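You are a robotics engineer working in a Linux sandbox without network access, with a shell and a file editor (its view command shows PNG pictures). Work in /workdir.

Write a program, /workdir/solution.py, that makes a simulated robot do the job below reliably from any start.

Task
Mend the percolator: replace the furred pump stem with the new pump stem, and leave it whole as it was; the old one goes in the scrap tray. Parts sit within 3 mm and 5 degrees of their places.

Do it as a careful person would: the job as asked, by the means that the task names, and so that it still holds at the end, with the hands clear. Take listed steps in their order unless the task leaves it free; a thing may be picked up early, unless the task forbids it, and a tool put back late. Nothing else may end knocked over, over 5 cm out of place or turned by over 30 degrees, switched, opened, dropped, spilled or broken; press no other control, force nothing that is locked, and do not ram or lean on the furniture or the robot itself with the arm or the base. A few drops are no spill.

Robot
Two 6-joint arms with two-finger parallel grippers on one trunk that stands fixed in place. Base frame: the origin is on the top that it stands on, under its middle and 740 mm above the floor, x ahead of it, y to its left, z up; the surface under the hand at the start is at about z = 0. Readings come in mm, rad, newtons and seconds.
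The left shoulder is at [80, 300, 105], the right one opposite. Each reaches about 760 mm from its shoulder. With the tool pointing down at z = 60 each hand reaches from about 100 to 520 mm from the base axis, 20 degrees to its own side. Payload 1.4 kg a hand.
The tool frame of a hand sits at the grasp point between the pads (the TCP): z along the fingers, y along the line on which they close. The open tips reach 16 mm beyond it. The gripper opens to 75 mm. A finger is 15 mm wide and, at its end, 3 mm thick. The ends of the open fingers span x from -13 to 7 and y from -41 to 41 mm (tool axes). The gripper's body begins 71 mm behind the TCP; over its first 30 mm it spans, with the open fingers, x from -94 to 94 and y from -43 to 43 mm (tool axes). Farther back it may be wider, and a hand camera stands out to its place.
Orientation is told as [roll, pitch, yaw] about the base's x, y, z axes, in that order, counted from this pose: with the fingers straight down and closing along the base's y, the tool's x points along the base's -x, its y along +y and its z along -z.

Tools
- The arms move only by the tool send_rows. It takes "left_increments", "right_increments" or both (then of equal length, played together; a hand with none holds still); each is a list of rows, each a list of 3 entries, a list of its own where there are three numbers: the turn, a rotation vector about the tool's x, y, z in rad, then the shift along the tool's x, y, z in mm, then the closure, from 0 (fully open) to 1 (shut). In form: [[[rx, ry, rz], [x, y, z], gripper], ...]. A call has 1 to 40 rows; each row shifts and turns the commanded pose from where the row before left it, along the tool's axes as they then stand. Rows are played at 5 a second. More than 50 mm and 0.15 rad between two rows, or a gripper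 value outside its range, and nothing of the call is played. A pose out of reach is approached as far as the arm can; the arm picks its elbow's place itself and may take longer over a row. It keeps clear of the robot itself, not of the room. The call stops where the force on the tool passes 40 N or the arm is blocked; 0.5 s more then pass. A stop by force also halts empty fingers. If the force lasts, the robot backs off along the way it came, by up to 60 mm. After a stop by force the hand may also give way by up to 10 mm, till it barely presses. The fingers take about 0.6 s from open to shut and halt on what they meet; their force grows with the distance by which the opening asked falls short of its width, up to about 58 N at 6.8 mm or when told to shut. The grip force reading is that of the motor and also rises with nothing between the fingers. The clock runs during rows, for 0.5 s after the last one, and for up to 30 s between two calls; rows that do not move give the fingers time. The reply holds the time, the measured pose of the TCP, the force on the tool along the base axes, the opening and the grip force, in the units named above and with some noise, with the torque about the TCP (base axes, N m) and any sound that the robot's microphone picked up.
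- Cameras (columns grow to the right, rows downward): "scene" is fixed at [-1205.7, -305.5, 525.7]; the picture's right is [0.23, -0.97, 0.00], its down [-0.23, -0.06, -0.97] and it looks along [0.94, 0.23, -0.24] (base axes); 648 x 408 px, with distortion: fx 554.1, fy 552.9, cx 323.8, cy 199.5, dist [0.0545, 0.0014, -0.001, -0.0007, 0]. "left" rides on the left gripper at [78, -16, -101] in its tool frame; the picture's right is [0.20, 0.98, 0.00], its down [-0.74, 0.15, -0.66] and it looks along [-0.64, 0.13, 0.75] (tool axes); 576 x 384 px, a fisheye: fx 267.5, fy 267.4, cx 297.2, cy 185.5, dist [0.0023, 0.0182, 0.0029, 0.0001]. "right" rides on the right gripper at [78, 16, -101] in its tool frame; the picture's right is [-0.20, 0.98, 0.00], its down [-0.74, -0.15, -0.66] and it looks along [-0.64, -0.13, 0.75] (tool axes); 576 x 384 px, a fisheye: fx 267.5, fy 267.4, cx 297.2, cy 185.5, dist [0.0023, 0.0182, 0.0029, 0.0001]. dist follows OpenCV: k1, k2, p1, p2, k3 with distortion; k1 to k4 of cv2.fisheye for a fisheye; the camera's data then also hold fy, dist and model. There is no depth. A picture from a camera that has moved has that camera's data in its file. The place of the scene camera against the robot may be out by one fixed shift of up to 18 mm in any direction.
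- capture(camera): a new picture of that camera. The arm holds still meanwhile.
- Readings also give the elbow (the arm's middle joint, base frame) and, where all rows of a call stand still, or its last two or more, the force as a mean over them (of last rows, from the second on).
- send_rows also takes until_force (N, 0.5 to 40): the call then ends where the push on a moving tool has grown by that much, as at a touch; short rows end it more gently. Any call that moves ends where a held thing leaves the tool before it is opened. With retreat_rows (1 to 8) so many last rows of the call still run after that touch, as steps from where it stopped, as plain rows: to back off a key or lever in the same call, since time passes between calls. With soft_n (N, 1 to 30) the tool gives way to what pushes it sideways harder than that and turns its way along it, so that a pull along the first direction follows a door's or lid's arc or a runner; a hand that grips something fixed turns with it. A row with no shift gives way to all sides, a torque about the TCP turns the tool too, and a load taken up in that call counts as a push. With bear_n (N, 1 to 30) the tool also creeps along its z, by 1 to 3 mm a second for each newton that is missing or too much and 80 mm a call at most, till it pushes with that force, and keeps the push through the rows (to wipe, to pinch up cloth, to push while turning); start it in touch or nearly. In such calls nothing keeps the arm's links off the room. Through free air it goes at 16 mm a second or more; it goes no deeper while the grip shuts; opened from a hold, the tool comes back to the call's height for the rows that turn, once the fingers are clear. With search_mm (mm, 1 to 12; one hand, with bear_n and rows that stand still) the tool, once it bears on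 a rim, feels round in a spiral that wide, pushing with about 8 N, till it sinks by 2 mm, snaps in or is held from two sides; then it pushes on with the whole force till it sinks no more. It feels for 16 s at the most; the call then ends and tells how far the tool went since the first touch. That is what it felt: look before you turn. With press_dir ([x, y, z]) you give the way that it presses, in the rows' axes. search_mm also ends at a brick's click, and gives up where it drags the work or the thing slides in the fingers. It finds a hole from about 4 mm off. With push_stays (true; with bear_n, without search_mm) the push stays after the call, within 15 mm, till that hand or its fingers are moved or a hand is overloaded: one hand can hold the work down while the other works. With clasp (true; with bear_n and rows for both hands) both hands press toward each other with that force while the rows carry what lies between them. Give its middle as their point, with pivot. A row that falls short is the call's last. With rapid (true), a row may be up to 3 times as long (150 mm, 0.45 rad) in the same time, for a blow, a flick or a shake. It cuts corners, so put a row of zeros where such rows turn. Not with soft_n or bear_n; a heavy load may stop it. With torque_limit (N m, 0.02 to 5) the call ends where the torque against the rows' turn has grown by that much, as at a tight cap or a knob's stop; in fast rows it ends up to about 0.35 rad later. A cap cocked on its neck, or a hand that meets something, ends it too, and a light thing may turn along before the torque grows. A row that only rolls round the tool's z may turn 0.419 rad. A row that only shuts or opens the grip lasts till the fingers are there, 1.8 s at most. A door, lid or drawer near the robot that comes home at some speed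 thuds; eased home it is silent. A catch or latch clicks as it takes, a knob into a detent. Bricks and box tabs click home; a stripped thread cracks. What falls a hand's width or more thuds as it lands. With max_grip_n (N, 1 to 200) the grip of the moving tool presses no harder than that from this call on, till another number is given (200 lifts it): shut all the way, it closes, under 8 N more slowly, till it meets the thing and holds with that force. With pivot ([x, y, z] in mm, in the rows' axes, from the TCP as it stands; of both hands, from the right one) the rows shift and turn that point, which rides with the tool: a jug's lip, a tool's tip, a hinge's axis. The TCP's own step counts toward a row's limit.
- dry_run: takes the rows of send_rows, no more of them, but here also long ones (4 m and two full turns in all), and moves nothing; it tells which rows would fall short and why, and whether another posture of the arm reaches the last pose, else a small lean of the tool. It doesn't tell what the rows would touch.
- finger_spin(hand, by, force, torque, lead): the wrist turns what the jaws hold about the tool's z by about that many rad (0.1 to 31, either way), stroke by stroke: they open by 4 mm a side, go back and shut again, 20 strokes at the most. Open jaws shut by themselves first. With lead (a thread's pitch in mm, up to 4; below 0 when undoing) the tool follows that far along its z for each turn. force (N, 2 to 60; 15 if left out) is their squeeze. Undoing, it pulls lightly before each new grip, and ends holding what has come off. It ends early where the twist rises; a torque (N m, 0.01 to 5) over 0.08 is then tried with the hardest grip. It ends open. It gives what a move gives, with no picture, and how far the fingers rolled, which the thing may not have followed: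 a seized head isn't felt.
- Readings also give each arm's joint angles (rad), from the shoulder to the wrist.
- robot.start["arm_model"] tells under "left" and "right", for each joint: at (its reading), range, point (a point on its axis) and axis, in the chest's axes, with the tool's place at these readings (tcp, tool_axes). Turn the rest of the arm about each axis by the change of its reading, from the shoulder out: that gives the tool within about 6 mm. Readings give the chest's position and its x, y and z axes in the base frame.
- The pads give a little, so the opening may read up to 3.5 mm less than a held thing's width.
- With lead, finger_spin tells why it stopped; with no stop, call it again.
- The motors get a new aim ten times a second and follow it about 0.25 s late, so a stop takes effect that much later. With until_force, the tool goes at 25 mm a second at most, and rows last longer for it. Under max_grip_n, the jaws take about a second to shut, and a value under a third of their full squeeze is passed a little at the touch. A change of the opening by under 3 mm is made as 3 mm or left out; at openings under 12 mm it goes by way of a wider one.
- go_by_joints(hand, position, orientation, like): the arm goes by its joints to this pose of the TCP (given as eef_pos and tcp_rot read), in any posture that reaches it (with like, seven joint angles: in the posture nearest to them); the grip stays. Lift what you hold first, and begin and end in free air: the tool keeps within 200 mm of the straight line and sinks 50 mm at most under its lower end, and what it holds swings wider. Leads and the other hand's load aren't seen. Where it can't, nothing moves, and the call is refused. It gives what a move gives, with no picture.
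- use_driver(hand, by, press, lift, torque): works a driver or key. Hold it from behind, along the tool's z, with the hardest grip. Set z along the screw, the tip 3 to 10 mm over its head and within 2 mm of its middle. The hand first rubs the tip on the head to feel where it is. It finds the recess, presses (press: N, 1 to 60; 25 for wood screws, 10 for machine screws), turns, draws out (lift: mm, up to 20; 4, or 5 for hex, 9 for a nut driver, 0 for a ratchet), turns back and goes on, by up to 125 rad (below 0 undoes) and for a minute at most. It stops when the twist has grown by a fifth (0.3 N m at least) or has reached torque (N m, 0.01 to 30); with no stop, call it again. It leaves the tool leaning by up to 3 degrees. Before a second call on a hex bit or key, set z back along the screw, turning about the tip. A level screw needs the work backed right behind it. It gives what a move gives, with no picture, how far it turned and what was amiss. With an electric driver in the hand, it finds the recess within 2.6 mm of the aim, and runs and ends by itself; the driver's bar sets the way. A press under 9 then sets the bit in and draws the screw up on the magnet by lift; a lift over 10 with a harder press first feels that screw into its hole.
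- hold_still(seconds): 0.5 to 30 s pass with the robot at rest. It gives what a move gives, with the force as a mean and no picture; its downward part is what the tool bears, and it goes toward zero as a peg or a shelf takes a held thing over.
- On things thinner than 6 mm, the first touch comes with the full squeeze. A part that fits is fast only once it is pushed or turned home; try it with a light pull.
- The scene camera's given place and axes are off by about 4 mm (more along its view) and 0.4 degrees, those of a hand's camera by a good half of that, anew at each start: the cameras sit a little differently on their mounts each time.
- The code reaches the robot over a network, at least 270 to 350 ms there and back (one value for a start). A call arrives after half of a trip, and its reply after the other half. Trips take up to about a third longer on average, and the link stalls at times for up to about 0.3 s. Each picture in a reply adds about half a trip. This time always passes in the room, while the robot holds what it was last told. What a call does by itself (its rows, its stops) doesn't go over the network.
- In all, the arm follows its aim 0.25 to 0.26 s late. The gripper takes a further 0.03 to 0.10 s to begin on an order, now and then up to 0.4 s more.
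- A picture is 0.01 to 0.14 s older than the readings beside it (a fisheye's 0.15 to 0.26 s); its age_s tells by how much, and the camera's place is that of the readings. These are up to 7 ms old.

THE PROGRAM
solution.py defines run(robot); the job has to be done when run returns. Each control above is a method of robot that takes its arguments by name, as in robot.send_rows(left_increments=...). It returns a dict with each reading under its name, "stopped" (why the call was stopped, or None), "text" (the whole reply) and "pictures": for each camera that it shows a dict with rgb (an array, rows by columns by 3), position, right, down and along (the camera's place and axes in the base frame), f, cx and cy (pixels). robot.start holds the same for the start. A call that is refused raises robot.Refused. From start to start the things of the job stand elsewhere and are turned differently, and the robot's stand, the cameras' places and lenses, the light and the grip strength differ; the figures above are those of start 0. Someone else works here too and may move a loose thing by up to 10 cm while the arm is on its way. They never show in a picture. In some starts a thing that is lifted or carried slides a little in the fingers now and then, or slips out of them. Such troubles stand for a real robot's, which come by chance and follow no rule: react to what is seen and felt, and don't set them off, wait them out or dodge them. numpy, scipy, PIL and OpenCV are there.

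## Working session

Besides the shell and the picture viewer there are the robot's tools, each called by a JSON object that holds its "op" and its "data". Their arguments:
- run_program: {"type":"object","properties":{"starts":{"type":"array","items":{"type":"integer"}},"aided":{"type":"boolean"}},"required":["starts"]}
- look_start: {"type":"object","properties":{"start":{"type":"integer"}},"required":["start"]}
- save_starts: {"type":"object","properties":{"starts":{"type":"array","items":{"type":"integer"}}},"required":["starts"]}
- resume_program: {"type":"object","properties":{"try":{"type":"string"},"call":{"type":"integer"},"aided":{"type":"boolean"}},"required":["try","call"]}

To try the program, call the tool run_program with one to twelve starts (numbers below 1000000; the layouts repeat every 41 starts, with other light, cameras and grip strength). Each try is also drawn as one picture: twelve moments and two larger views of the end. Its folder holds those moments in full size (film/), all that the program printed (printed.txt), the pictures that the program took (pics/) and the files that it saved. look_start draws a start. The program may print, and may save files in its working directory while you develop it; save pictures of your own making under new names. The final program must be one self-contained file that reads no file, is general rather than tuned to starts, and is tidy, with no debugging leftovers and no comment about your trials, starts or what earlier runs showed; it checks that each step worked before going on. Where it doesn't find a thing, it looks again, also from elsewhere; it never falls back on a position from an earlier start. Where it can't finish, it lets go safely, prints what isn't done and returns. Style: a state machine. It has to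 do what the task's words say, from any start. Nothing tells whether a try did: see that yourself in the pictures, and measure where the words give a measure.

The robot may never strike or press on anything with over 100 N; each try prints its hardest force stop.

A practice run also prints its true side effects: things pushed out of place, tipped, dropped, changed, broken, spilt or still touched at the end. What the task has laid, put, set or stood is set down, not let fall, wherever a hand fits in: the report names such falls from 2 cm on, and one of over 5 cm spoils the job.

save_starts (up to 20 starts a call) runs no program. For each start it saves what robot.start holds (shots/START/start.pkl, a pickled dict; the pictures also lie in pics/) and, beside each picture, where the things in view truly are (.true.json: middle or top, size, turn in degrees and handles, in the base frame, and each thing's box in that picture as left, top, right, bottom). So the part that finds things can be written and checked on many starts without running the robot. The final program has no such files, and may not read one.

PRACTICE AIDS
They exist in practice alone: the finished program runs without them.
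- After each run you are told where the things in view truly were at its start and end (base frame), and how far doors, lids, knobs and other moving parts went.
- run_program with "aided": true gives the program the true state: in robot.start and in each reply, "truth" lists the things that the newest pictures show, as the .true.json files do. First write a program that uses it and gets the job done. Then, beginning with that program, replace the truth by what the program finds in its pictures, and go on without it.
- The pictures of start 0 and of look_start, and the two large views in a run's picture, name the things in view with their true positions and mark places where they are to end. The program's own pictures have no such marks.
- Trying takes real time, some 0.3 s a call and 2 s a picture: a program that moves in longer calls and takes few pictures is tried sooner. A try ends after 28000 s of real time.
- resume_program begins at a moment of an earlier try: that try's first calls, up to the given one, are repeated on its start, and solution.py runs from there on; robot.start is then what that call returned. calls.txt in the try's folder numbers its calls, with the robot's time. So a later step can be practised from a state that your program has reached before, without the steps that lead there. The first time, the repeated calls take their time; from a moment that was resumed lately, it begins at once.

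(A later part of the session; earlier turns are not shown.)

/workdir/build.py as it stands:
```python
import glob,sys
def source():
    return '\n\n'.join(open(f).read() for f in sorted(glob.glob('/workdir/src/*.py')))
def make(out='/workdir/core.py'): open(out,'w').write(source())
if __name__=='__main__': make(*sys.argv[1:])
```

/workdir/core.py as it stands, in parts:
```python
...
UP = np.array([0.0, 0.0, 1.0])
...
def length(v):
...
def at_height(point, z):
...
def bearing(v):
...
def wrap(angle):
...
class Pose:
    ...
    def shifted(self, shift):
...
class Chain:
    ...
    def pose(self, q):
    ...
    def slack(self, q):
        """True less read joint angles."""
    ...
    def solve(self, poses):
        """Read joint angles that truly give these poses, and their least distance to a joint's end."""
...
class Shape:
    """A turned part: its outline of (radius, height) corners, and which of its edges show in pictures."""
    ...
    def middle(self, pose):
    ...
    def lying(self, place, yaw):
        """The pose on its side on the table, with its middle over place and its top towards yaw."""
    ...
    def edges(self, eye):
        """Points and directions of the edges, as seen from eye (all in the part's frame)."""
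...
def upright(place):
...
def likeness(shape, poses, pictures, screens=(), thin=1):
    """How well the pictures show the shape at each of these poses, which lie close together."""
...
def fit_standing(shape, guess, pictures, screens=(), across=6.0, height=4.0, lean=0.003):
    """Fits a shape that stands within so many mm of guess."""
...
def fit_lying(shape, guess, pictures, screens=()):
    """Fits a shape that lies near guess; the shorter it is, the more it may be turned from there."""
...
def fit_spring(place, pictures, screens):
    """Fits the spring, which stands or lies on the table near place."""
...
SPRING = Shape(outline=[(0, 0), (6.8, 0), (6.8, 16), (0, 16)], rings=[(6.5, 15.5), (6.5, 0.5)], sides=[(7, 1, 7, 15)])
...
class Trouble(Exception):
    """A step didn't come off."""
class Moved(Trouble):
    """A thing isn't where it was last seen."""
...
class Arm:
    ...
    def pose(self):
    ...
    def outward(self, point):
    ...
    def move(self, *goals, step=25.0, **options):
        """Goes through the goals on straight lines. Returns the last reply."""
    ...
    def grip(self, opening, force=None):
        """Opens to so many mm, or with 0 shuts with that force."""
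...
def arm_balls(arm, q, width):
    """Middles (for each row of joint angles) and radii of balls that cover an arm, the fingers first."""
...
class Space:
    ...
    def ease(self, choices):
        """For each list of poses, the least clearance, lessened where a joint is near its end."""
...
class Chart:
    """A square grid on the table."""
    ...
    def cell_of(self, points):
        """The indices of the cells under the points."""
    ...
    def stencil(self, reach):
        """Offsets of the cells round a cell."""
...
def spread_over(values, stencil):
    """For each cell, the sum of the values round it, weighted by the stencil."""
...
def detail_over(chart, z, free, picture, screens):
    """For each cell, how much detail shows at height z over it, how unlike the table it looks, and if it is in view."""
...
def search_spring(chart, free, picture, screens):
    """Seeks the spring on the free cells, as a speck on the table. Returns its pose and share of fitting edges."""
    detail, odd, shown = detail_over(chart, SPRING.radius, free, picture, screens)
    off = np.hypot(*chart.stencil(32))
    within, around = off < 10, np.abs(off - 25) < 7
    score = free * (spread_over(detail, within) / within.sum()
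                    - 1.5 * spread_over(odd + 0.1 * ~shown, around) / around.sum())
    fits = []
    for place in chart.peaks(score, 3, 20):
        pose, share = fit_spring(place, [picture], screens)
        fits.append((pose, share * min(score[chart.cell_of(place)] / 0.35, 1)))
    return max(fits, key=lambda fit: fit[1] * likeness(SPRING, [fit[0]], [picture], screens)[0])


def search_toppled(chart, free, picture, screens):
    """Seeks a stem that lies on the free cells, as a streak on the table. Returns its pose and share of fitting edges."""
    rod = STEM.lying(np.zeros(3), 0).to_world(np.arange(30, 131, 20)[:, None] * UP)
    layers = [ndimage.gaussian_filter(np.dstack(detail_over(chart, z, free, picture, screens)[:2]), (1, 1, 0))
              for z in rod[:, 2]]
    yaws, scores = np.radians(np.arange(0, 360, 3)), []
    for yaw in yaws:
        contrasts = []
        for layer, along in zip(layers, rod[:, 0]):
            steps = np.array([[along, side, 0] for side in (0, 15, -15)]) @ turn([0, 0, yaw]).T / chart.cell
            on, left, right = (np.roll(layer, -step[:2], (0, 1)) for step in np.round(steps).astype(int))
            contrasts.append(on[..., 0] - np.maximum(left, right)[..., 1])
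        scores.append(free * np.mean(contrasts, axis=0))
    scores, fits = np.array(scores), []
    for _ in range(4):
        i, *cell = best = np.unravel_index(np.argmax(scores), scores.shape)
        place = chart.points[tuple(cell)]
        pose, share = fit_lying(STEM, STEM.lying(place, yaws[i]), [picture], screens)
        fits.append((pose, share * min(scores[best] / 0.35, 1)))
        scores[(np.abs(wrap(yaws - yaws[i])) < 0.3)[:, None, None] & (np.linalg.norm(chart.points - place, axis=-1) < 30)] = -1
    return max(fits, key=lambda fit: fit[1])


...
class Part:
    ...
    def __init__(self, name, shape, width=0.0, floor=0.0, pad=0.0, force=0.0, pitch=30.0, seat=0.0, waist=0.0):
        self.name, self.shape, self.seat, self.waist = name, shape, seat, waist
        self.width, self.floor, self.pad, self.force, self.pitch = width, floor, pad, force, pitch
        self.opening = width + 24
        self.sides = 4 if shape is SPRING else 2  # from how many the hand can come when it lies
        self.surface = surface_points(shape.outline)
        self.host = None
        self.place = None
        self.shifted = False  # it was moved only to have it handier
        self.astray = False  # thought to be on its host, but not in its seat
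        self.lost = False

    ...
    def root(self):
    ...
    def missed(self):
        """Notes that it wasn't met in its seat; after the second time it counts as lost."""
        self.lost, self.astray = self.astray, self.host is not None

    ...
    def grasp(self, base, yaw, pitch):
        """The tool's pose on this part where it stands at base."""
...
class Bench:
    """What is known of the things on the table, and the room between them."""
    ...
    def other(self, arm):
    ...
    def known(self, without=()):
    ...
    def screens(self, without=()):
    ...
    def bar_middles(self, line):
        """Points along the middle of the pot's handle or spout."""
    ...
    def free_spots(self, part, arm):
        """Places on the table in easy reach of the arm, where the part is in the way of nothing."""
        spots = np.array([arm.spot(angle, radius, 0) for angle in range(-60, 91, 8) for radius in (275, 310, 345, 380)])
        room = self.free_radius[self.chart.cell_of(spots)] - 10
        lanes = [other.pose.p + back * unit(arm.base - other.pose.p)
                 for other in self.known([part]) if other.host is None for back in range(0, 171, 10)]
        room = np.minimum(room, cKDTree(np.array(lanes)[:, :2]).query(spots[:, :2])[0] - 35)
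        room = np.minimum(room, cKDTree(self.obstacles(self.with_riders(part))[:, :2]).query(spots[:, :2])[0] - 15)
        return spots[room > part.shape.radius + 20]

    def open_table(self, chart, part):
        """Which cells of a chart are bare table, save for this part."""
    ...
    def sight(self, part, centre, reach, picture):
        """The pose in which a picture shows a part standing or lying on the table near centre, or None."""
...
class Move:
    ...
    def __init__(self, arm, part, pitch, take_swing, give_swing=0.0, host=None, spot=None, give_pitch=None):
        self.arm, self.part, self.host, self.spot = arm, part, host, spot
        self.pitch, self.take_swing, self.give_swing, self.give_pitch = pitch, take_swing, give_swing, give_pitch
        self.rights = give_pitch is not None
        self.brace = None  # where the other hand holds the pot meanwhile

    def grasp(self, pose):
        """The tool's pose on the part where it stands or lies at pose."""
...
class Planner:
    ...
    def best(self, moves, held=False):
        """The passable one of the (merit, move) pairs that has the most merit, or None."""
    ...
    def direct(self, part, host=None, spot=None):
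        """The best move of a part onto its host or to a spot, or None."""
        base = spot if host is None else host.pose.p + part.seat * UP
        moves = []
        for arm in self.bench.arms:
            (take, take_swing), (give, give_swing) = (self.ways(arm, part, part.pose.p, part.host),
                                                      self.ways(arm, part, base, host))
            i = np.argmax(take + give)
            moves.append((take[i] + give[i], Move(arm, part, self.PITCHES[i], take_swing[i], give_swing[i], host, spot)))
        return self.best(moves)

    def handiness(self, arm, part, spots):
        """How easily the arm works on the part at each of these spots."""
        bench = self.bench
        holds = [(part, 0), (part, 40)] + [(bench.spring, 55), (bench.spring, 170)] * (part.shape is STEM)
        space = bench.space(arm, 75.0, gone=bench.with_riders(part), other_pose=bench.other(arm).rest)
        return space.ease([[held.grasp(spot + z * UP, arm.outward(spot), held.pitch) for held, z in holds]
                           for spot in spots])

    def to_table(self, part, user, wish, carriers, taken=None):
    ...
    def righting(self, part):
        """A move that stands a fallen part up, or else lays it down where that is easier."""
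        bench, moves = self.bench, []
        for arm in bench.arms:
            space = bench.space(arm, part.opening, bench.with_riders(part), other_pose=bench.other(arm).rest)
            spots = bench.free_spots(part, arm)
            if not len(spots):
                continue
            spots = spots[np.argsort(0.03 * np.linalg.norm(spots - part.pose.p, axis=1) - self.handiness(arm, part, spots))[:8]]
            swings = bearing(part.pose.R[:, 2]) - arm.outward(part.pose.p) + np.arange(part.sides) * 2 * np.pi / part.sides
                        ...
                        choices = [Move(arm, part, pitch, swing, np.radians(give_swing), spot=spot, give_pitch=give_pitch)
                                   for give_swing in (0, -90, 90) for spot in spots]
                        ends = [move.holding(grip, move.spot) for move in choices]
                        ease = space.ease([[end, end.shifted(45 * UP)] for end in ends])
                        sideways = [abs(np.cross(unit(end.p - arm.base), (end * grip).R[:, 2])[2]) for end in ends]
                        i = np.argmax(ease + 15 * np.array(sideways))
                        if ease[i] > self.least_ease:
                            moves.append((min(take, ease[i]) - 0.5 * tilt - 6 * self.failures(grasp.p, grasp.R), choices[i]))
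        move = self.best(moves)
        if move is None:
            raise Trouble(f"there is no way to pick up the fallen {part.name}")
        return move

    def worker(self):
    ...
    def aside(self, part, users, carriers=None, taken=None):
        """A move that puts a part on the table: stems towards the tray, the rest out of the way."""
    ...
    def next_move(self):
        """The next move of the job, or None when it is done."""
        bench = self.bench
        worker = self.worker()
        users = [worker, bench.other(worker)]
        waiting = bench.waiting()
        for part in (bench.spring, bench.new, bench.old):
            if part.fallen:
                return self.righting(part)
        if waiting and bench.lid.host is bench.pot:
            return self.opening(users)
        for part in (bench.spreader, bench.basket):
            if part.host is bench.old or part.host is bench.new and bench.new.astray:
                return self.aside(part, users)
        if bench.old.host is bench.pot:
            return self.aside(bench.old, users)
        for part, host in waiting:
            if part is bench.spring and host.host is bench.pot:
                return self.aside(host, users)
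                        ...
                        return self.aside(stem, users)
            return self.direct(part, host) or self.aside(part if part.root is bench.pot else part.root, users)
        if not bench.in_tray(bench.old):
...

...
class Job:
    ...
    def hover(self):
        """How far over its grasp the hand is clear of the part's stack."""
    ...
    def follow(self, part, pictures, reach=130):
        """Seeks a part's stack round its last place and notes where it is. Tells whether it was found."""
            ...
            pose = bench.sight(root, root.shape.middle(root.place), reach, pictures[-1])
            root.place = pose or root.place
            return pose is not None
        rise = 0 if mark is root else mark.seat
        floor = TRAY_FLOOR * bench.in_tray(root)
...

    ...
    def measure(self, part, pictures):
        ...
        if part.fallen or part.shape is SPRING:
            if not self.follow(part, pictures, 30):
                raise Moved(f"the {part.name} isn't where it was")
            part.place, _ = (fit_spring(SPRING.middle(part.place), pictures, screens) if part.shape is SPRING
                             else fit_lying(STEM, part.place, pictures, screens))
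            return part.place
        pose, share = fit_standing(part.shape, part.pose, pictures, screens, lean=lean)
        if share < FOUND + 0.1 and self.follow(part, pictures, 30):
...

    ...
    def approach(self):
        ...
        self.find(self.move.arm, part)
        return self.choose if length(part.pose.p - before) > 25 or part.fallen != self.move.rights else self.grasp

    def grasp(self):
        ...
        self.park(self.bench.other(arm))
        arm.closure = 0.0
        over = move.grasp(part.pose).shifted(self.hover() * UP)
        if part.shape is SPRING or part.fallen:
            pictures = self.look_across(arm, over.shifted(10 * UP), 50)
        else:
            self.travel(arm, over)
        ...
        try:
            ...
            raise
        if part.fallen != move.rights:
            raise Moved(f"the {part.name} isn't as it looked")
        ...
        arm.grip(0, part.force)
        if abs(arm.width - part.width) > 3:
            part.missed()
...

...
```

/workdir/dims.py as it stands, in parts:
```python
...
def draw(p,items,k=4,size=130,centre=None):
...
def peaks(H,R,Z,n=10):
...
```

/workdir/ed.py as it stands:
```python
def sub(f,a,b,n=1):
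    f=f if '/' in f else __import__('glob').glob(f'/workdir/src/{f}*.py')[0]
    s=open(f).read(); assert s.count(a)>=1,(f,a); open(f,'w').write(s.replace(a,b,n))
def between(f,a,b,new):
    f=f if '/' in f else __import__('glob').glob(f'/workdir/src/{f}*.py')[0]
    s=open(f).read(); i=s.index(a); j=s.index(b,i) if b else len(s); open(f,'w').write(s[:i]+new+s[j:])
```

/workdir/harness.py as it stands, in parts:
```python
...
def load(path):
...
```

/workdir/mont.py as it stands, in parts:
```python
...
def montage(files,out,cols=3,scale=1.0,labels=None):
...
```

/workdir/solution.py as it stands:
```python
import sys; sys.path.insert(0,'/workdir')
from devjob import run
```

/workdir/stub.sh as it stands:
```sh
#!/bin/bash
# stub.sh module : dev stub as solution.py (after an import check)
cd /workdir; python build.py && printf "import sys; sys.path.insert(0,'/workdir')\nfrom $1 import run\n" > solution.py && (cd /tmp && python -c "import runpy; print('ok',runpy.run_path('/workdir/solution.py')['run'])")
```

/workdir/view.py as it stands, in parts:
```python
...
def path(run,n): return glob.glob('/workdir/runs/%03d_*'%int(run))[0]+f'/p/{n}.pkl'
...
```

```bash
cd /workdir && grep -vE "^[0-9]+ (send|capture)|CHECKP|^   T " runs/035_start18/log.txt | cut -c1-170 | head -90; tail -12 runs/035_start18/printed.txt | cut -c1-200
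```

```text
== choose call 144
== seek call 144
   sight spring reach 450 [345.1 187.4   6.4] yaw -18 lean 90 | true ([350.0, 185.0, 7.0], 90)
   sight spring reach 30 [346.5 185.    4.8] yaw -19 lean 90 | true ([350.0, 185.0, 7.0], 90)
== choose call 148
!!  choose Trouble('there is no way to pick up the fallen spring')
== recover call 148
== choose call 148
!!  choose Trouble('there is no way to pick up the fallen spring')
== recover call 148
== choose call 148
!!  choose Trouble('there is no way to pick up the fallen spring')
== recover call 148
== choose call 148
!!  choose Trouble('there is no way to pick up the fallen spring')
== recover call 148
END 148 326.6
choose: there is no way to pick up the fallen spring
choose: there is no way to pick up the fallen spring
choose: there is no way to pick up the fallen spring
choose: there is no way to pick up the fallen spring
Not done: the spring isn't seated on the new stem; the new stem isn't seated on the pot; the basket isn't seated on the new stem; the spreader plate isn't seated on the new stem; the lid isn't seated 
```

```bash
cd /workdir && cat > t_x.py <<'E'
from harness import *
W,(J,_)=pickle.load(open('runs/035_start18/ck_148.pkl','rb')); B=J.bench; part=B.spring
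for arm in J.arms:
    space=B.space(arm,part.opening,[part],other_pose=B.other(arm).rest); base=at_height(SPRING.middle(part.pose),0)
    print(arm.side,'axis swing',np.degrees(wrap(bearing(part.pose.R[:,2])-arm.outward(base))))
    for pitch in (-35,-20,0,20,30,40,45):
        G=[part.grasp(base,arm.outward(base)+np.radians(s),pitch) for s in range(-135,136,15)]
        print(pitch,space.ease([[g,g.shifted(50*UP)] for g in G]).round().astype(int))
E
python t_x.py
```

```text
left axis swing 2.734639140999414
-35 [-22 -31 -36 -27 -23 -50 -50 -50 -50 -50 -50 -50 -50 -50 -26 -10  -9 -11 -50]
-20 [-50 -18 -23 -25 -22 -18 -19 -12 -50 -50 -50 -29 -24 -13 -10   2   3  -2 -50]
0 [-50  -9 -11 -15 -16 -16 -13 -12 -19 -17 -17 -10  -9 -23  -9 -13 -19 -22 -50]
20 [-50 -50 -10  -9 -11 -11 -13 -18 -19 -19 -13 -15 -19 -22 -24 -25 -23 -50 -50]
30 [-50 -50  -6  -5  -9 -12 -12  -9 -10 -15 -12 -16 -16 -30 -26 -22 -50 -50 -50]
40 [-50 -50 -50  -7 -14 -16 -18 -11 -10 -10 -14 -15 -19 -31 -26 -20 -50 -50 -50]
45 [-50 -50 -50  -5 -19 -19 -24  -8 -12 -12 -11 -16 -18 -32 -25 -50 -50 -50 -50]
right axis swing -78.55333787590763
-35 [-50 -50 -50 -50 -50 -50 -50 -50 -50 -50 -50 -50 -50 -50 -50 -50 -50 -50 -50]
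-20 [-50 -50 -50 -50 -50 -50 -50 -50 -50 -50 -50 -50 -50 -50 -50 -50 -50 -50 -50]
0 [-50 -50 -50 -50 -50 -50 -50 -50 -50 -50 -50 -50 -50 -50 -50 -50 -50 -50 -50]
20 [-50 -50 -50 -50 -50 -50 -50 -50 -50 -50 -50 -50 -50 -50 -50 -50 -50 -50 -50]
30 [-50 -50 -50 -50 -50 -50 -50 -50 -32 -23 -23 -50 -50 -50 -50 -50 -50 -50 -50]
40 [-50 -50 -50 -50 -50 -50 -21 -25 -24 -22 -23 -25 -23 -50 -50 -50 -50 -50 -50]
45 [-50 -50 -50 -50 -50 -50 -19 -25 -27 -24 -25 -30 -23 -50 -50 -50 -50 -50 -50]
```

```bash
cd /workdir && sed -i 's/space=B.space(arm,part.opening,\[part\],/space=B.space(arm,part.opening,[part],[B.basket],/; s/for arm in J.arms:/for arm in J.arms[:1]:/' t_x.py && cat >> t_x.py <<'E'
    g=part.grasp(base,arm.outward(base)+np.radians(-45),30); q=arm.chain.solve([g])[0]; m,r=arm_balls(arm,q+arm.chain.slack(q),37)
    d,i=space.far_tree.query(m[0]); k=np.argsort(d-r)[:4]; print(k,(d-r)[k],space.far_tree.data[i[k]],B.pot.pose.p,np.degrees(B.handle_bearing))
E
python t_x.py
```

```text
left axis swing 2.734639140999414
-35 [-22 -31 -36 -27 -23 -50 -50 -50 -50 -50 -50 -50 -50 -50 -26   0  11  12 -50]
-20 [-50 -18 -23 -25 -22 -18 -19 -12 -50 -50 -50 -29 -24 -13 -10   2   3  -2 -50]
0 [-50  -9 -11 -15 -16 -16 -13 -12 -19 -17 -17 -10  -9 -23  -9 -13 -19 -22 -50]
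20 [-50 -50 -10  -9 -11 -11 -13 -18 -19 -19 -13 -15 -19 -22 -24 -25 -23 -50 -50]
30 [-50 -50  -6  -5  -9 -12 -12  -9 -10 -15 -12 -16 -16 -30 -26 -22 -50 -50 -50]
40 [-50 -50 -50  -7  -9  -9  -9 -11 -10 -10 -14 -15 -19 -31 -26 -20 -50 -50 -50]
45 [-50 -50 -50  -3  -7  -7 -10  -8 -12 -12 -11 -16 -18 -32 -25 -50 -50 -50 -50]
[ 7  8 18  6] [-12.2   0.7   1.9   2.1] [[330.  164.   94.4]
 [328.4 138.7 117.2]
 [325.3 183.6 117.2]
 [321.6 167.5  86.9]] [305.7  91.4  -0.8] 256.92287812678813
```

```bash
cd /workdir && cat > e_tmp.py <<'E'
from ed import *
sub('50','self.sides = 4 if','self.sides = 12 if')
sub('55','''        move = self.best(moves)
        if move is None:
            raise Trouble(f"there is no way to pick up the fallen {part.name}")
        return move
''','''        return self.best(moves)

    def making_room(self, part, users):
        """A move that takes the nearest loose thing away from a fallen part."""
        apart, _, nearest = min((length((other.pose.p - part.pose.p)[:2]), other.name, other)
                                for other in self.bench.known([part, self.bench.pot]) if other.host is None)
        if apart > 200 or nearest.fallen:
            raise Trouble(f"there is no way to pick up the fallen {part.name}")
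        return self.aside(nearest, users)
''')
sub('55','"""A move that stands a fallen part up, or else lays it down where that is easier."""','"""A move that stands a fallen part up, or else lays it down where that is easier, or None."""')
sub('55','return self.righting(part)\n','return self.righting(part) or self.making_room(part, users)\n')
sub('50','''        return spots[room > part.shape.radius + 20]''','''        for other in self.known([part]):
            if other.fallen:
                room = np.minimum(room, np.linalg.norm(spots - other.pose.p, axis=1) - 170)
        return spots[room > part.shape.radius + 20]''')
sub('60','''        if abs(arm.width - part.width) > 3:''','''        if not -3 < arm.width - part.width < 3 + 6 * part.fallen:''')
E
python e_tmp.py; ./stub.sh devjob; echo '{"ck":"runs/032_start18/ck_144.pkl","stop":7,"do":"J.bench.spring.lost=True"}' > conf.json; cat > ov.sh <<'E'
#!/bin/bash
grep -vE "^[0-9]+ (send|capture)|CHECKP|^   T |== (choose|grasp|lift|release|check|set_down)" runs/0$1/log.txt | sed 's/  */ /g' | cut -c1-${2:-150} | ${3:-cat}
E
chmod +x ov.sh
```

```text
ok <function run at 0x7ff2c0f27100>
```

{"op": "resume_program", "data": {"try": "032_start18", "call": 144, "aided": true}}

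```text
start 18: the program ran to its end; ended at 409 s after 29 calls; force stops 0; side effects: none; picture: runs/036_start18/film.png
truly, at the start (base frame, mm): percolator pot middle [312.0, 83.0, 63.0], turned -102.0 degrees; new pump stem middle [198.0, -86.0, 69.0], turned -137.0 degrees; percolator lid middle [314.0, 89.0, 143.0], turned -102.0 degrees; perc scrap top [400.0, -300.0, 4.0], turned -90.0 degrees; scrap tray middle [400.0, -300.0, 14.0], turned -90.0 degrees; percolator leaflet middle [579.0, 174.0, 133.0], turned -86.0 degrees; coffee can middle [720.0, -500.0, 70.0], turned -100.0 degrees
truly, at the end (base frame, mm): percolator pot middle [308.0, 85.0, 63.0], turned -101.0 degrees; new pump stem middle [198.0, -86.0, 69.0], turned -137.0 degrees; basket spring middle [350.0, 185.0, 7.0], turned -109.0 degrees; grounds basket middle [315.0, -122.0, 20.0], turned -125.0 degrees; spreader plate middle [401.0, 481.0, 8.0], turned -39.0 degrees; percolator lid middle [259.0, 491.0, 24.0], turned -18.0 degrees; furred pump stem middle [103.0, -80.0, 69.0], turned -145.0 degrees; perc scrap top [400.0, -300.0, 4.0], turned -90.0 degrees; percolator leaflet middle [579.0, 174.0, 133.0], turned -86.0 degrees; scrap tray middle [400.0, -300.0, 14.0], turned -90.0 degrees
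grasp: the left arm has no clear way
choose: there is no way to put the spring aside
choose: there is no way to put the spring aside
choose: there is no way to put the spring aside
Not done: the spring isn't seated on the new stem; the new stem isn't seated on the pot; the basket isn't seated on the new stem; the spreader plate isn't seated on the new stem; the lid isn't seated on the pot; the furred stem isn't in the scrap tray
```

```bash
cd /workdir && ./ov.sh 36_start18
```

```text
== seek call 144
 sight spring reach 450 [345.1 187.4 6.4] yaw -18 lean 90 | true ([350.0, 185.0, 7.0], 90)
 sight spring reach 30 [347.7 185.5 6.4] yaw -25 lean 90 | true ([350.0, 185.0, 7.0], 90)
== approach call 148 left basket -> [ 310.9 -118. 0. ] pitch 35 swings [0. 0.]
 search_s BASKET [334.8 318.3 -0.7] lean [0. 0.] q 0.77 err [-3.2 0.3 -0.7] tilt 0
 fit_stan BASKET [335. 317.2 -2. ] lean [0.4 0.1] q 0.79 err [-3. -0.8 -2. ] tilt 0
 fit_held BASKET [334.4 317.4 33.1] lean [0.9 0.2] q 0.84 err [-2.6 0.4 -1.9] tilt 0
 fit_held BASKET [ 308.2 -117.8 46.4] lean [-0. -0.4] q 0.87 err [-2.8 2.2 0.4] tilt 1
 feel short 22.1
 search_s BASKET [ 313.1 -120.4 0.1] lean [0. 0.] q 0.82 err [-1.9 1.6 0.1] tilt 0
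== approach call 166 left spring -> [334.4 280.6 0. ] pitch -35 -35 swings [116.9 90. ]
 sight spring reach 130 [346.3 186.5 5.2] yaw -20 lean 90 | true ([350.0, 185.0, 7.0], 90)
!! grasp Hemmed('the left arm has no clear way')
== recover call 170
== approach call 171 left spring -> [329.1 357. 0. ] pitch -25 -25 swings [ 91.7 -90. ]
 sight spring reach 130 [343.5 186.2 7.2] yaw 130 lean 0 | true ([350.0, 185.0, 7.0], 90)
!! choose Trouble('there is no way to put the spring aside')
== recover call 173
!! choose Trouble('there is no way to put the spring aside')
== recover call 173
!! choose Trouble('there is no way to put the spring aside')
== recover call 173
END 173 408.4
```

```bash
cd /workdir && cat > e_tmp.py <<'E'
from ed import *
sub('55','''        self.rights = give_pitch is not None
''','''        self.rights, self.fallen = give_pitch is not None, part.fallen
''')
between('55','        for part in (bench.spring, bench.new, bench.old):','        if waiting and','''        for part in (bench.spring, bench.new, bench.old):
            if part.fallen:
                return self.righting(part) or self.making_room(part, users)
''')
sub('55','''            return self.direct(part, host) or self.aside(part if''','''            if part is bench.spring and part.host is None:
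                return self.direct(part, host) or self.righting(part) or self.making_room(part, users)
            return self.direct(part, host) or self.aside(part if''')
sub('60','part.fallen != self.move.rights else','part.fallen != self.move.fallen else')
sub('60','if part.fallen != move.rights:','if part.fallen != move.fallen:')
sub('60','''        arm.closure = 0.0
        over = move.grasp(part.pose).shifted(self.hover() * UP)
        if part.shape is SPRING or part.fallen:''','''        arm.closure = 0.0
        if move.rights:
            arm.grip(part.opening)
        over = move.grasp(part.pose).shifted(self.hover() * UP)
        if part.shape is SPRING and not move.rights:''')
sub('60','''            root.place = pose or root.place
            return pose is not None
''','''            if pose is not None and length(root.shape.middle(pose) - root.shape.middle(root.place)) > 8:
                root.place = pose
            return pose is not None
''')
sub('60','''            if not self.follow(part, pictures, 30):
                raise Moved(f"the {part.name} isn't where it was")
            part.place, _ = (fit_spring(SPRING.middle(part.place), pictures, screens) if part.shape is SPRING
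                             else fit_lying(STEM, part.place, pictures, screens))
            return part.place
''','''            pose = self.bench.sight(part, part.shape.middle(part.place), 30, pictures[-1])
            if pose is None:
                raise Moved(f"the {part.name} isn't where it was")
            part.place = pose if len(pictures) == 1 else fit_spring(SPRING.middle(pose), pictures, screens)[0]
            return part.place
''')
E
python e_tmp.py; ./stub.sh devjob; echo '{"ck":"runs/036_start18/ck_166.pkl","stop":6}' > conf.json
```

```text
ok <function run at 0x7f4a5e9fb1a0>
```

{"op": "resume_program", "data": {"try": "036_start18", "call": 166, "aided": true}}

```text
start 18: the program ran to its end; ended at 521 s after 49 calls; force stops 0; side effects: none; picture: runs/037_start18/film.png
truly, at the start (base frame, mm): percolator pot middle [312.0, 83.0, 63.0], turned -102.0 degrees; new pump stem middle [198.0, -86.0, 69.0], turned -137.0 degrees; percolator lid middle [314.0, 89.0, 143.0], turned -102.0 degrees; perc scrap top [400.0, -300.0, 4.0], turned -90.0 degrees; scrap tray middle [400.0, -300.0, 14.0], turned -90.0 degrees; percolator leaflet middle [579.0, 174.0, 133.0], turned -86.0 degrees; coffee can middle [720.0, -500.0, 70.0], turned -100.0 degrees
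truly, at the end (base frame, mm): percolator pot middle [308.0, 85.0, 63.0], turned -101.0 degrees; new pump stem middle [198.0, -86.0, 69.0], turned -137.0 degrees; basket spring middle [338.0, 278.0, 7.0], turned -122.0 degrees; grounds basket middle [315.0, -122.0, 20.0], turned -125.0 degrees; spreader plate middle [401.0, 481.0, 8.0], turned -39.0 degrees; furred pump stem middle [103.0, -80.0, 69.0], turned -145.0 degrees; percolator leaflet middle [579.0, 174.0, 133.0], turned -86.0 degrees; scrap tray middle [400.0, -300.0, 14.0], turned -90.0 degrees
grasp: the spring isn't where it was
grasp: the spring isn't where it was
grasp: the spring isn't where it was
grasp: the spring isn't where it was
grasp: the spring isn't where it was
Not done: the spring isn't seated on the new stem; the new stem isn't seated on the pot; the basket isn't seated on the new stem; the spreader plate isn't seated on the new stem; the lid isn't seated on the pot; the furred stem isn't in the scrap tray
```

```bash
cd /workdir && ./ov.sh 37_start18
```

```text
== approach call 166 left spring -> [334.4 280.6 0. ] pitch -35 -35 swings [116.9 90. ]
 sight spring reach 130 [346.2 186.5 6.2] yaw -19 lean 90 | true ([350.0, 185.0, 7.0], 90)
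 sight spring reach 30 [347.3 182.6 7.3] yaw -19 lean 90 | true ([350.0, 185.0, 7.0], 90)
 feel short 23.1
 sight spring reach 130 [333.4 278.4 6.3] yaw -36 lean 90 | true ([338.0, 278.0, 7.0], 90)
== approach call 185 left spring -> [369.3 321.4 0. ] pitch 35 -35 swings [-32.1 -90. ]
 sight spring reach 130 [334.1 279.3 5.3] yaw -29 lean 90 | true ([338.0, 278.0, 7.0], 90)
 sight spring reach 30 - | true ([338.0, 278.0, 7.0], 90)
!! grasp Moved("the spring isn't where it was")
== recover call 190
== approach call 191 left spring -> [369.3 321.4 0. ] pitch 35 -35 swings [-32.1 -90. ]
 sight spring reach 130 [334. 278.2 6.1] yaw -30 lean 90 | true ([338.0, 278.0, 7.0], 90)
 sight spring reach 30 - | true ([338.0, 278.0, 7.0], 90)
!! grasp Moved("the spring isn't where it was")
== recover call 196
== approach call 197 left spring -> [369.3 321.4 0. ] pitch 35 -35 swings [-32.1 -90. ]
 sight spring reach 130 [333.8 278.6 5.9] yaw -33 lean 90 | true ([338.0, 278.0, 7.0], 90)
 sight spring reach 30 - | true ([338.0, 278.0, 7.0], 90)
!! grasp Moved("the spring isn't where it was")
== recover call 202
== approach call 203 left spring -> [369.3 321.4 0. ] pitch 35 -35 swings [-32.1 -90. ]
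 sight spring reach 130 [333.5 279.7 5.3] yaw -39 lean 90 | true ([338.0, 278.0, 7.0], 90)
 sight spring reach 30 - | true ([338.0, 278.0, 7.0], 90)
!! grasp Moved("the spring isn't where it was")
== recover call 208
== approach call 209 left spring -> [369.3 321.4 0. ] pitch 35 -35 swings [-32.1 -90. ]
 sight spring reach 130 [333.4 278.7 5.6] yaw -37 lean 90 | true ([338.0, 278.0, 7.0], 90)
 sight spring reach 30 - | true ([338.0, 278.0, 7.0], 90)
!! grasp Moved("the spring isn't where it was")
== recover call 214
END 215 521.0
```

```bash
cd /workdir && python vf.py 37_start18 2 1.3 0 172:raw 190:raw 2>&1 | tail -1; ls runs/037_start18/p | head -8 | tr '\n' ' '
```

```text
FileNotFoundError: [Errno 2] No such file or directory: '/workdir/runs/037_start18/p/172.pkl'
168.pkl 171.pkl 177.pkl 179.pkl 185.pkl 187.pkl 190.pkl 193.pkl 
```

View /workdir/v/m.png

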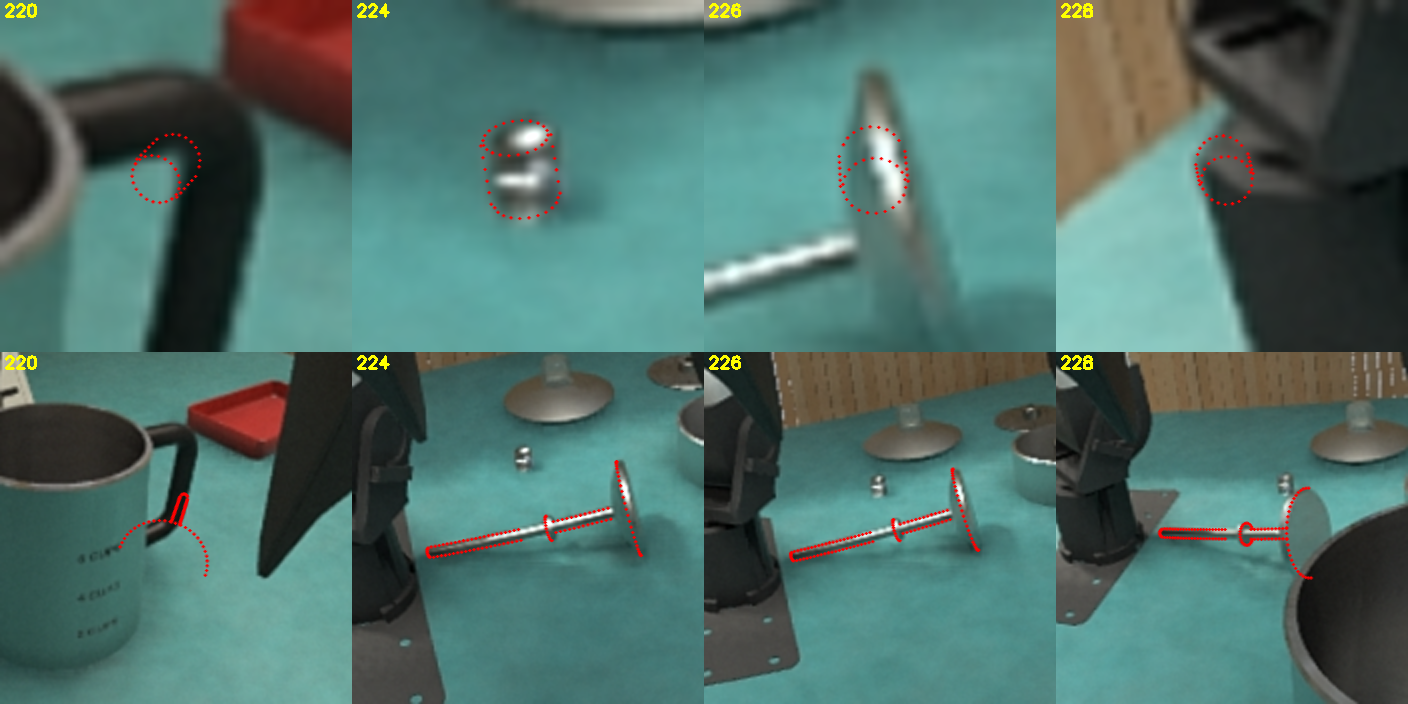

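```bash
cd /workdir && python vf.py 37_start18 2 3 190 171:raw 190:raw 2>&1 | tail -1
```

```text
(no output)
```

View /workdir/v/m.png

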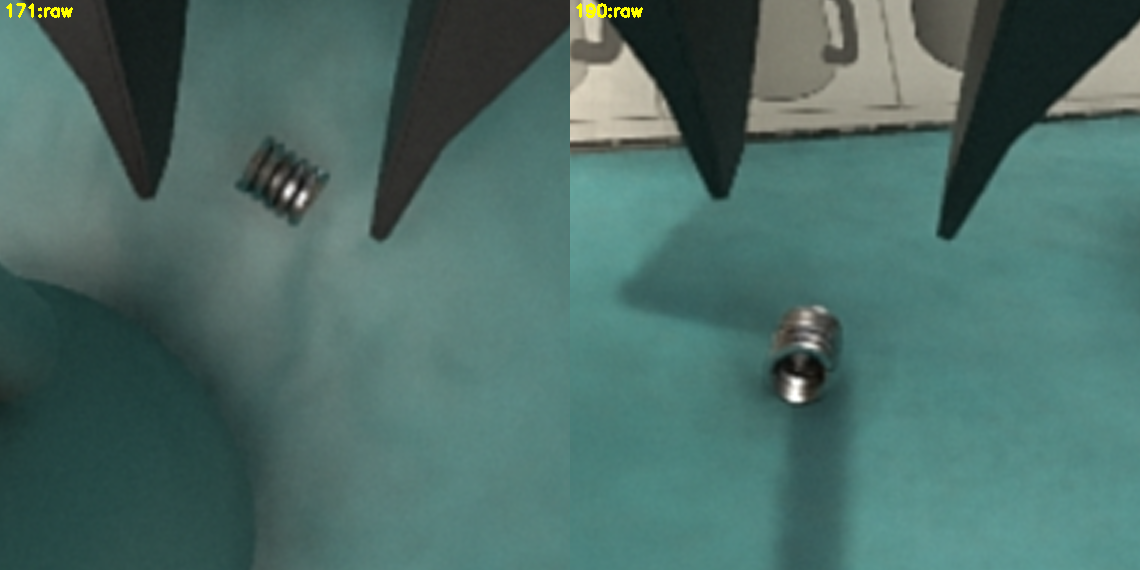

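```bash
cd /workdir && cat > t_x.py <<'E'
from dims import *
import core
O=[];L=[]
for run,n,pl in (('037_start18',171,(347,183)),('037_start18',190,(334,279)),('037_start18',196,(334,279)),('037_start18',187,(334,279)),('034_start18',224,(192,394)),('032_start18',148,(346,187)),('032_start18',146,(346,186))):
    p=load(f'runs/{run}/p/{n}.pkl'); pl=np.array([*pl,0.]); r=[]
    for f in (fit_standing(SPRING,upright(pl),[p],(),height=2.6),fit_lying(SPRING,SPRING.lying(pl,0),[p])):
        r.append('%s %.0f q%.2f l%.2f'%(SPRING.middle(f[0]),np.degrees(bearing(f[0].R[:,2])),f[1],likeness(SPRING,[f[0]],[p])[0]))
    print(n,r); O.append(draw(p,[(SPRING,f[0])],6,56)); L.append(str(n))
montage(O,'v/m.png',4,1,L)
E
python t_x.py
```

```text
171 ['[348.6 182.4   6.5] 28 q0.49 l0.36', '[347.3 182.6   7.1] -20 q0.69 l0.45']
190 ['[332.  281.9   6.5] 9 q0.40 l0.23', '[332.4 280.2   5.7] -23 q0.42 l0.35']
196 ['[328.6 281.    6.3] -159 q0.36 l0.23', '[333.1 280.2   5.6] -24 q0.48 l0.35']
187 ['[328.6 278.3   8. ] 114 q0.52 l0.39', '[334.2 279.3   5. ] -29 q0.66 l0.43']
224 ['[191.5 394.4   7.7] 43 q0.64 l0.37', '[192.  397.7   6. ] 73 q0.56 l0.32']
148 ['[344.2 194.8   7.9] 115 q0.50 l0.32', '[346.1 188.3   6. ] -16 q0.58 l0.39']
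146 ['[345.1 185.7   7.3] 138 q0.68 l0.44', '[346.1 185.1   5.7] -19 q0.74 l0.52']
```

View /workdir/v/m.png

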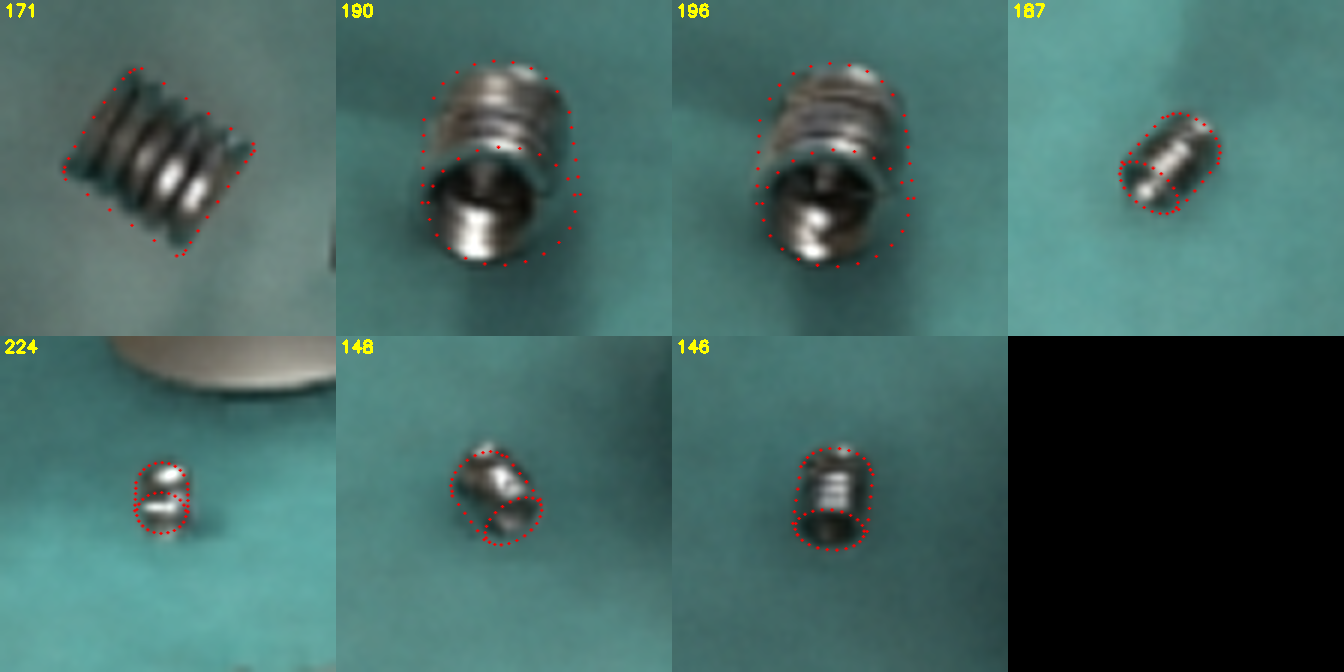

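```bash
cd /workdir && cat > t_x.py <<'E'
from dims import *
import core
cases=[('037_start18',171,(347,183),-19),('037_start18',190,(334,279),-32),('037_start18',196,(334,279),-32),('037_start18',187,(334,279),-32),('037_start18',185,(334,279),-32),('034_start18',224,(192,394),None),('034_start18',226,(192,394),None),('032_start18',148,(346,187),-19),('032_start18',146,(346,186),-19),('032_start18',144,(346,186),-19),('036_start18',173,(346,186),-19)]
P=[load(f'runs/{c[0]}/p/{c[1]}.pkl') for c in cases]
for rings,sr in (([(6.5,15.5),(6.5,.5)],7),([(6.5,15.5),(6.5,.5),(4.6,16),(4.6,0)],6.8),([(6.5,15.5),(6.5,.5),(5,16),(5,0)],6.8),([(6.5,15.5),(6.5,.5),(4.8,16),(4.8,0),(6.8,6.5),(6.8,8),(6.8,9.5)],6.8),([(6.5,15.5),(6.5,.5),(4.8,16),(4.8,0),(6.8,6.5),(6.8,8),(6.8,9.5)],6.3)):
  S=Shape([(0,0),(6.8,0),(6.8,16),(0,16)],rings,[(sr,1,sr,15)]); r=[]
  for p,(run,n,pl,yaw) in zip(P,cases):
    pl=np.array([*pl,0.]); a=fit_standing(S,upright(pl),[p],(),height=2.6); b=fit_lying(S,S.lying(pl,0),[p]); la,lb=(likeness(S,[f[0]],[p])[0] for f in (a,b))
    r.append('S%.2f/%+.2f'%(a[1],la-lb) if yaw is None else 'L%.2f/%+.2f/%.0f'%(b[1],lb-la,np.degrees(wrap(2*(bearing(b[0].R[:,2])-np.radians(yaw))))/2))
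  print(' '.join(r))
E
python t_x.py
```

```text
L0.69/+0.09/-1 L0.42/+0.12/9 L0.48/+0.12/8 L0.66/+0.05/3 L0.60/+0.07/-3 S0.64/+0.04 S0.40/-0.09 L0.58/+0.07/3 L0.74/+0.07/0 L0.74/+0.07/-0 L0.74/-0.01/1
L0.74/+0.16/-1 L0.48/+0.08/-4 L0.45/+0.11/8 L0.54/+0.02/76 L0.41/+0.06/73 S0.72/+0.03 S0.51/-0.12 L0.62/+0.05/13 L0.78/+0.10/-1 L0.64/+0.03/-1 L0.71/+0.04/-4
L0.75/+0.17/-1 L0.46/+0.11/-1 L0.49/+0.11/8 L0.56/+0.03/76 L0.57/+0.08/75 S0.73/+0.04 S0.53/-0.10 L0.71/+0.06/4 L0.79/+0.12/-1 L0.80/+0.05/-4 L0.73/+0.06/1
L0.52/-0.01/-1 L0.46/+0.11/-2 L0.48/+0.12/-7 L0.58/+0.01/74 L0.55/+0.03/73 S0.68/-0.02 S0.53/-0.10 L0.57/+0.03/-45 L0.74/-0.02/-3 L0.68/-0.05/-2 L0.61/-0.05/-1
L0.55/-0.04/-2 L0.42/+0.11/-2 L0.45/+0.13/-5 L0.61/+0.05/75 L0.57/+0.07/73 S0.68/-0.00 S0.58/-0.11 L0.55/+0.02/-72 L0.71/-0.04/-4 L0.61/-0.05/32 L0.58/-0.06/2
```

```bash
cd /workdir && cat > t_fp.py <<'E'
from dims import *
import glob,re,sys,core
runs=sorted(glob.glob('runs/027_*')+glob.glob('runs/031_*')+glob.glob('runs/025_*'))[int(sys.argv[1])::2]
for d in runs:
    log=open(d+'/log.txt').read(); m=re.findall(r'== approach call (\d+) \w+ spring',log)
    if not m: continue
    n=int(m[0])
    try: W,(J,_)=pickle.load(open(f'{d}/ck_{n}.pkl','rb'))
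    except Exception as e: continue
    B=J.bench
    for q,f in zip(B.parts,Bench(J.arms).parts): q.shape=f.shape
    scr=B.screens()+[(BEAD,upright(x)) for x in B.bar_middles(np.vstack([HANDLE,SPOUT]))]; r=[]
    ns=sorted(int(os.path.basename(f)[:-4]) for f in glob.glob(d+'/p/[0-9]*.pkl'))
    for k in [k for k in ns if k>=n][:2]:
        p=load(f'{d}/p/{k}.pkl'); ch=Chart(p.camera.p,530,3.0); free=B.open_table(ch,B.spring)&(np.linalg.norm(ch.points-at_height(p.camera.p,0),axis=-1)<450)
        detail,odd,shown=detail_over(ch,7,free,p,scr); off=np.hypot(*ch.stencil(32)); w,a=off<10,np.abs(off-25)<7
        score=free*(spread_over(detail,w)/w.sum()-1.5*spread_over(odd+.1*~shown,a)/a.sum())
        pl=ch.peaks(score,1,20)[0]; r.append('%d:%.2f q%.2f (%d,%d)'%(k,score.max(),fit_spring(pl,[p],scr)[1],*pl[:2])); r.append('T%.2f'%search_toppled(ch,free,p,scr)[1])
    print(d[5:],*r)
E
(python t_fp.py 0 > /tmp/a.txt 2>&1 & python t_fp.py 1 > /tmp/b.txt 2>&1; wait); cat /tmp/a.txt /tmp/b.txt | cut -c1-120
```

```text
025_start1 132:0.25 q0.50 (11,-113) T0.49 134:0.29 q0.35 (507,28) T0.45
025_start14 127:0.34 q0.30 (498,167) T0.25 129:0.39 q0.33 (496,169) T0.27
025_start16 149:0.36 q0.64 (146,163) T0.46
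025_start4 124:0.18 q0.36 (600,408) T0.58 126:0.17 q0.47 (601,408) T0.55
025_start7 128:0.18 q0.25 (258,425) T0.31 130:0.23 q0.27 (251,427) T0.25
027_start15 125:0.41 q0.32 (500,149) T0.40 127:0.44 q0.50 (501,148) T0.50
027_start19 145:0.19 q0.28 (254,58) T0.12 147:0.48 q0.32 (492,104) T0.20
027_start21 172:0.21 q0.28 (103,-40) T0.10 174:0.20 q0.41 (576,294) T0.40
027_start24 147:0.20 q0.54 (333,-206) T0.41 149:0.35 q0.34 (425,-87) T0.34
027_start27 150:0.21 q0.26 (238,-94) T0.11 152:0.19 q0.22 (224,-101) T0.09
027_start29 128:0.20 q0.28 (353,133) T0.20 130:0.21 q0.26 (345,131) T0.20
031_start15 124:0.32 q0.43 (314,631) T0.23 126:0.32 q0.24 (316,631) T0.18
031_start21 146:0.19 q0.28 (299,444) T0.25 148:0.21 q0.46 (592,291) T0.44
031_start32 121:0.19 q0.28 (157,-9) T0.26 123:0.17 q0.36 (297,-157) T0.27
031_start34 135:0.19 q0.40 (238,6) T0.22 137:0.16 q0.32 (387,-224) T0.22
031_start36 130:0.12 q0.45 (217,-296) T0.30 132:0.15 q0.22 (545,55) T0.29
031_start38 148:0.30 q0.34 (475,-87) T0.26 150:0.16 q0.28 (514,131) T0.11
025_start10 152:0.34 q0.40 (321,-190) T0.23 154:0.39 q0.30 (313,-189) T0.33
025_start12 133:0.17 q0.30 (483,297) T0.13 135:0.17 q0.50 (486,300) T0.12
025_start17 128:0.34 q0.32 (314,632) T0.41 130:0.37 q0.38 (314,633) T0.43
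025_start5 126:0.12 q0.28 (371,240) T0.06 128:0.10 q0.26 (367,240) T0.07
025_start9 125:0.35 q0.24 (225,-67) T0.10 127:0.34 q0.24 (217,-72) T0.10
027_start18 123:0.30 q0.33 (193,-50) T0.40 125:0.32 q0.28 (185,-51) T0.39
027_start20 131:0.21 q0.22 (471,301) T0.39 133:0.30 q0.31 (354,-36) T0.31
027_start23 137:0.20 q0.50 (481,180) T0.46 139:0.15 q0.29 (478,178) T0.43
027_start25 129:0.30 q0.40 (236,-93) T0.54 131:0.32 q0.26 (251,-78) T0.09
027_start28 124:0.36 q0.29 (542,-41) T0.30 126:0.37 q0.26 (542,-41) T0.33
027_start31 168:0.27 q0.32 (318,-161) T0.28 170:0.24 q0.31 (116,-45) T0.56
031_start18 126:0.28 q0.44 (201,-49) T0.48 128:0.31 q0.24 (189,-50) T0.42
031_start27 131:0.22 q0.21 (235,-94) T0.13 133:0.21 q0.22 (231,-96) T0.08
031_start33 124:0.20 q0.21 (213,449) T0.28 126:0.17 q0.13 (211,449) T0.41
031_start35 126:0.30 q0.22 (144,-165) T0.36 128:0.32 q0.20 (143,-164) T0.36
031_start37 127:0.15 q0.38 (228,3) T0.31 129:0.15 q0.24 (222,0) T0.33
031_start40 130:0.26 q0.20 (263,-57) T0.42 133:0.28 q0.39 (253,-117) T0.11
```

```bash
cd /workdir && cat > e_tmp.py <<'E'
from ed import *
sub('45','fits.append((pose, share * min(score[chart.cell_of(place)] / 0.35, 1)))','fits.append((pose, (share + 0.25) * min(score[chart.cell_of(place)] / 0.5, 1)))')
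sub('45','as a speck on the table. Returns its pose and share of fitting edges.','as a speck on the table. Returns its pose and how sure that is.')
sub('45','as a streak on the table. Returns its pose and share of fitting edges.','as a streak on the table. Returns its pose and how sure that is.')
sub('50','''"""Notes that it wasn't met in its seat; after the second time it counts as lost."""
        self.lost, self.astray = self.astray, self.host is not None''','''"""Notes that it wasn't met in its place; after the second time it counts as lost."""
        self.lost, self.astray = self.astray, True''')
sub('50','# thought to be on its host, but not in its seat','# it may not be quite in its seat or place')
E
python e_tmp.py; ./stub.sh devjob; echo '{"ck":"runs/037_start18/ck_185.pkl","stop":3}' > conf.json
```

```text
ok <function run at 0x7fee624a31a0>
```

{"op": "resume_program", "data": {"try": "037_start18", "call": 185, "aided": true}}

```text
start 18: the program ran to its end; ended at 779 s after 218 calls; force stops 0; side effects: none; picture: runs/038_start18/film.png
truly, at the start (base frame, mm): percolator pot middle [312.0, 83.0, 63.0], turned -102.0 degrees; new pump stem middle [198.0, -86.0, 69.0], turned -137.0 degrees; percolator lid middle [314.0, 89.0, 143.0], turned -102.0 degrees; perc scrap top [400.0, -300.0, 4.0], turned -90.0 degrees; scrap tray middle [400.0, -300.0, 14.0], turned -90.0 degrees; percolator leaflet middle [579.0, 174.0, 133.0], turned -86.0 degrees; coffee can middle [720.0, -500.0, 70.0], turned -100.0 degrees
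truly, at the end (base frame, mm): percolator pot middle [308.0, 85.0, 63.0], turned -101.0 degrees; new pump stem middle [212.0, -88.0, 69.0], turned -138.0 degrees; basket spring middle [262.0, -196.0, 8.0], turned 71.0 degrees; grounds basket middle [315.0, -122.0, 20.0], turned -125.0 degrees; furred pump stem middle [103.0, -80.0, 69.0], turned -145.0 degrees; perc scrap top [400.0, -300.0, 4.0], turned -90.0 degrees; scrap tray middle [400.0, -300.0, 14.0], turned -90.0 degrees; percolator leaflet middle [579.0, 174.0, 133.0], turned -86.0 degrees
seat: the spring doesn't go on
Not done: the spring isn't seated on the new stem; the new stem isn't seated on the pot; the basket isn't seated on the new stem; the spreader plate isn't seated on the new stem; the lid isn't seated on the pot; the furred stem isn't in the scrap tray
```

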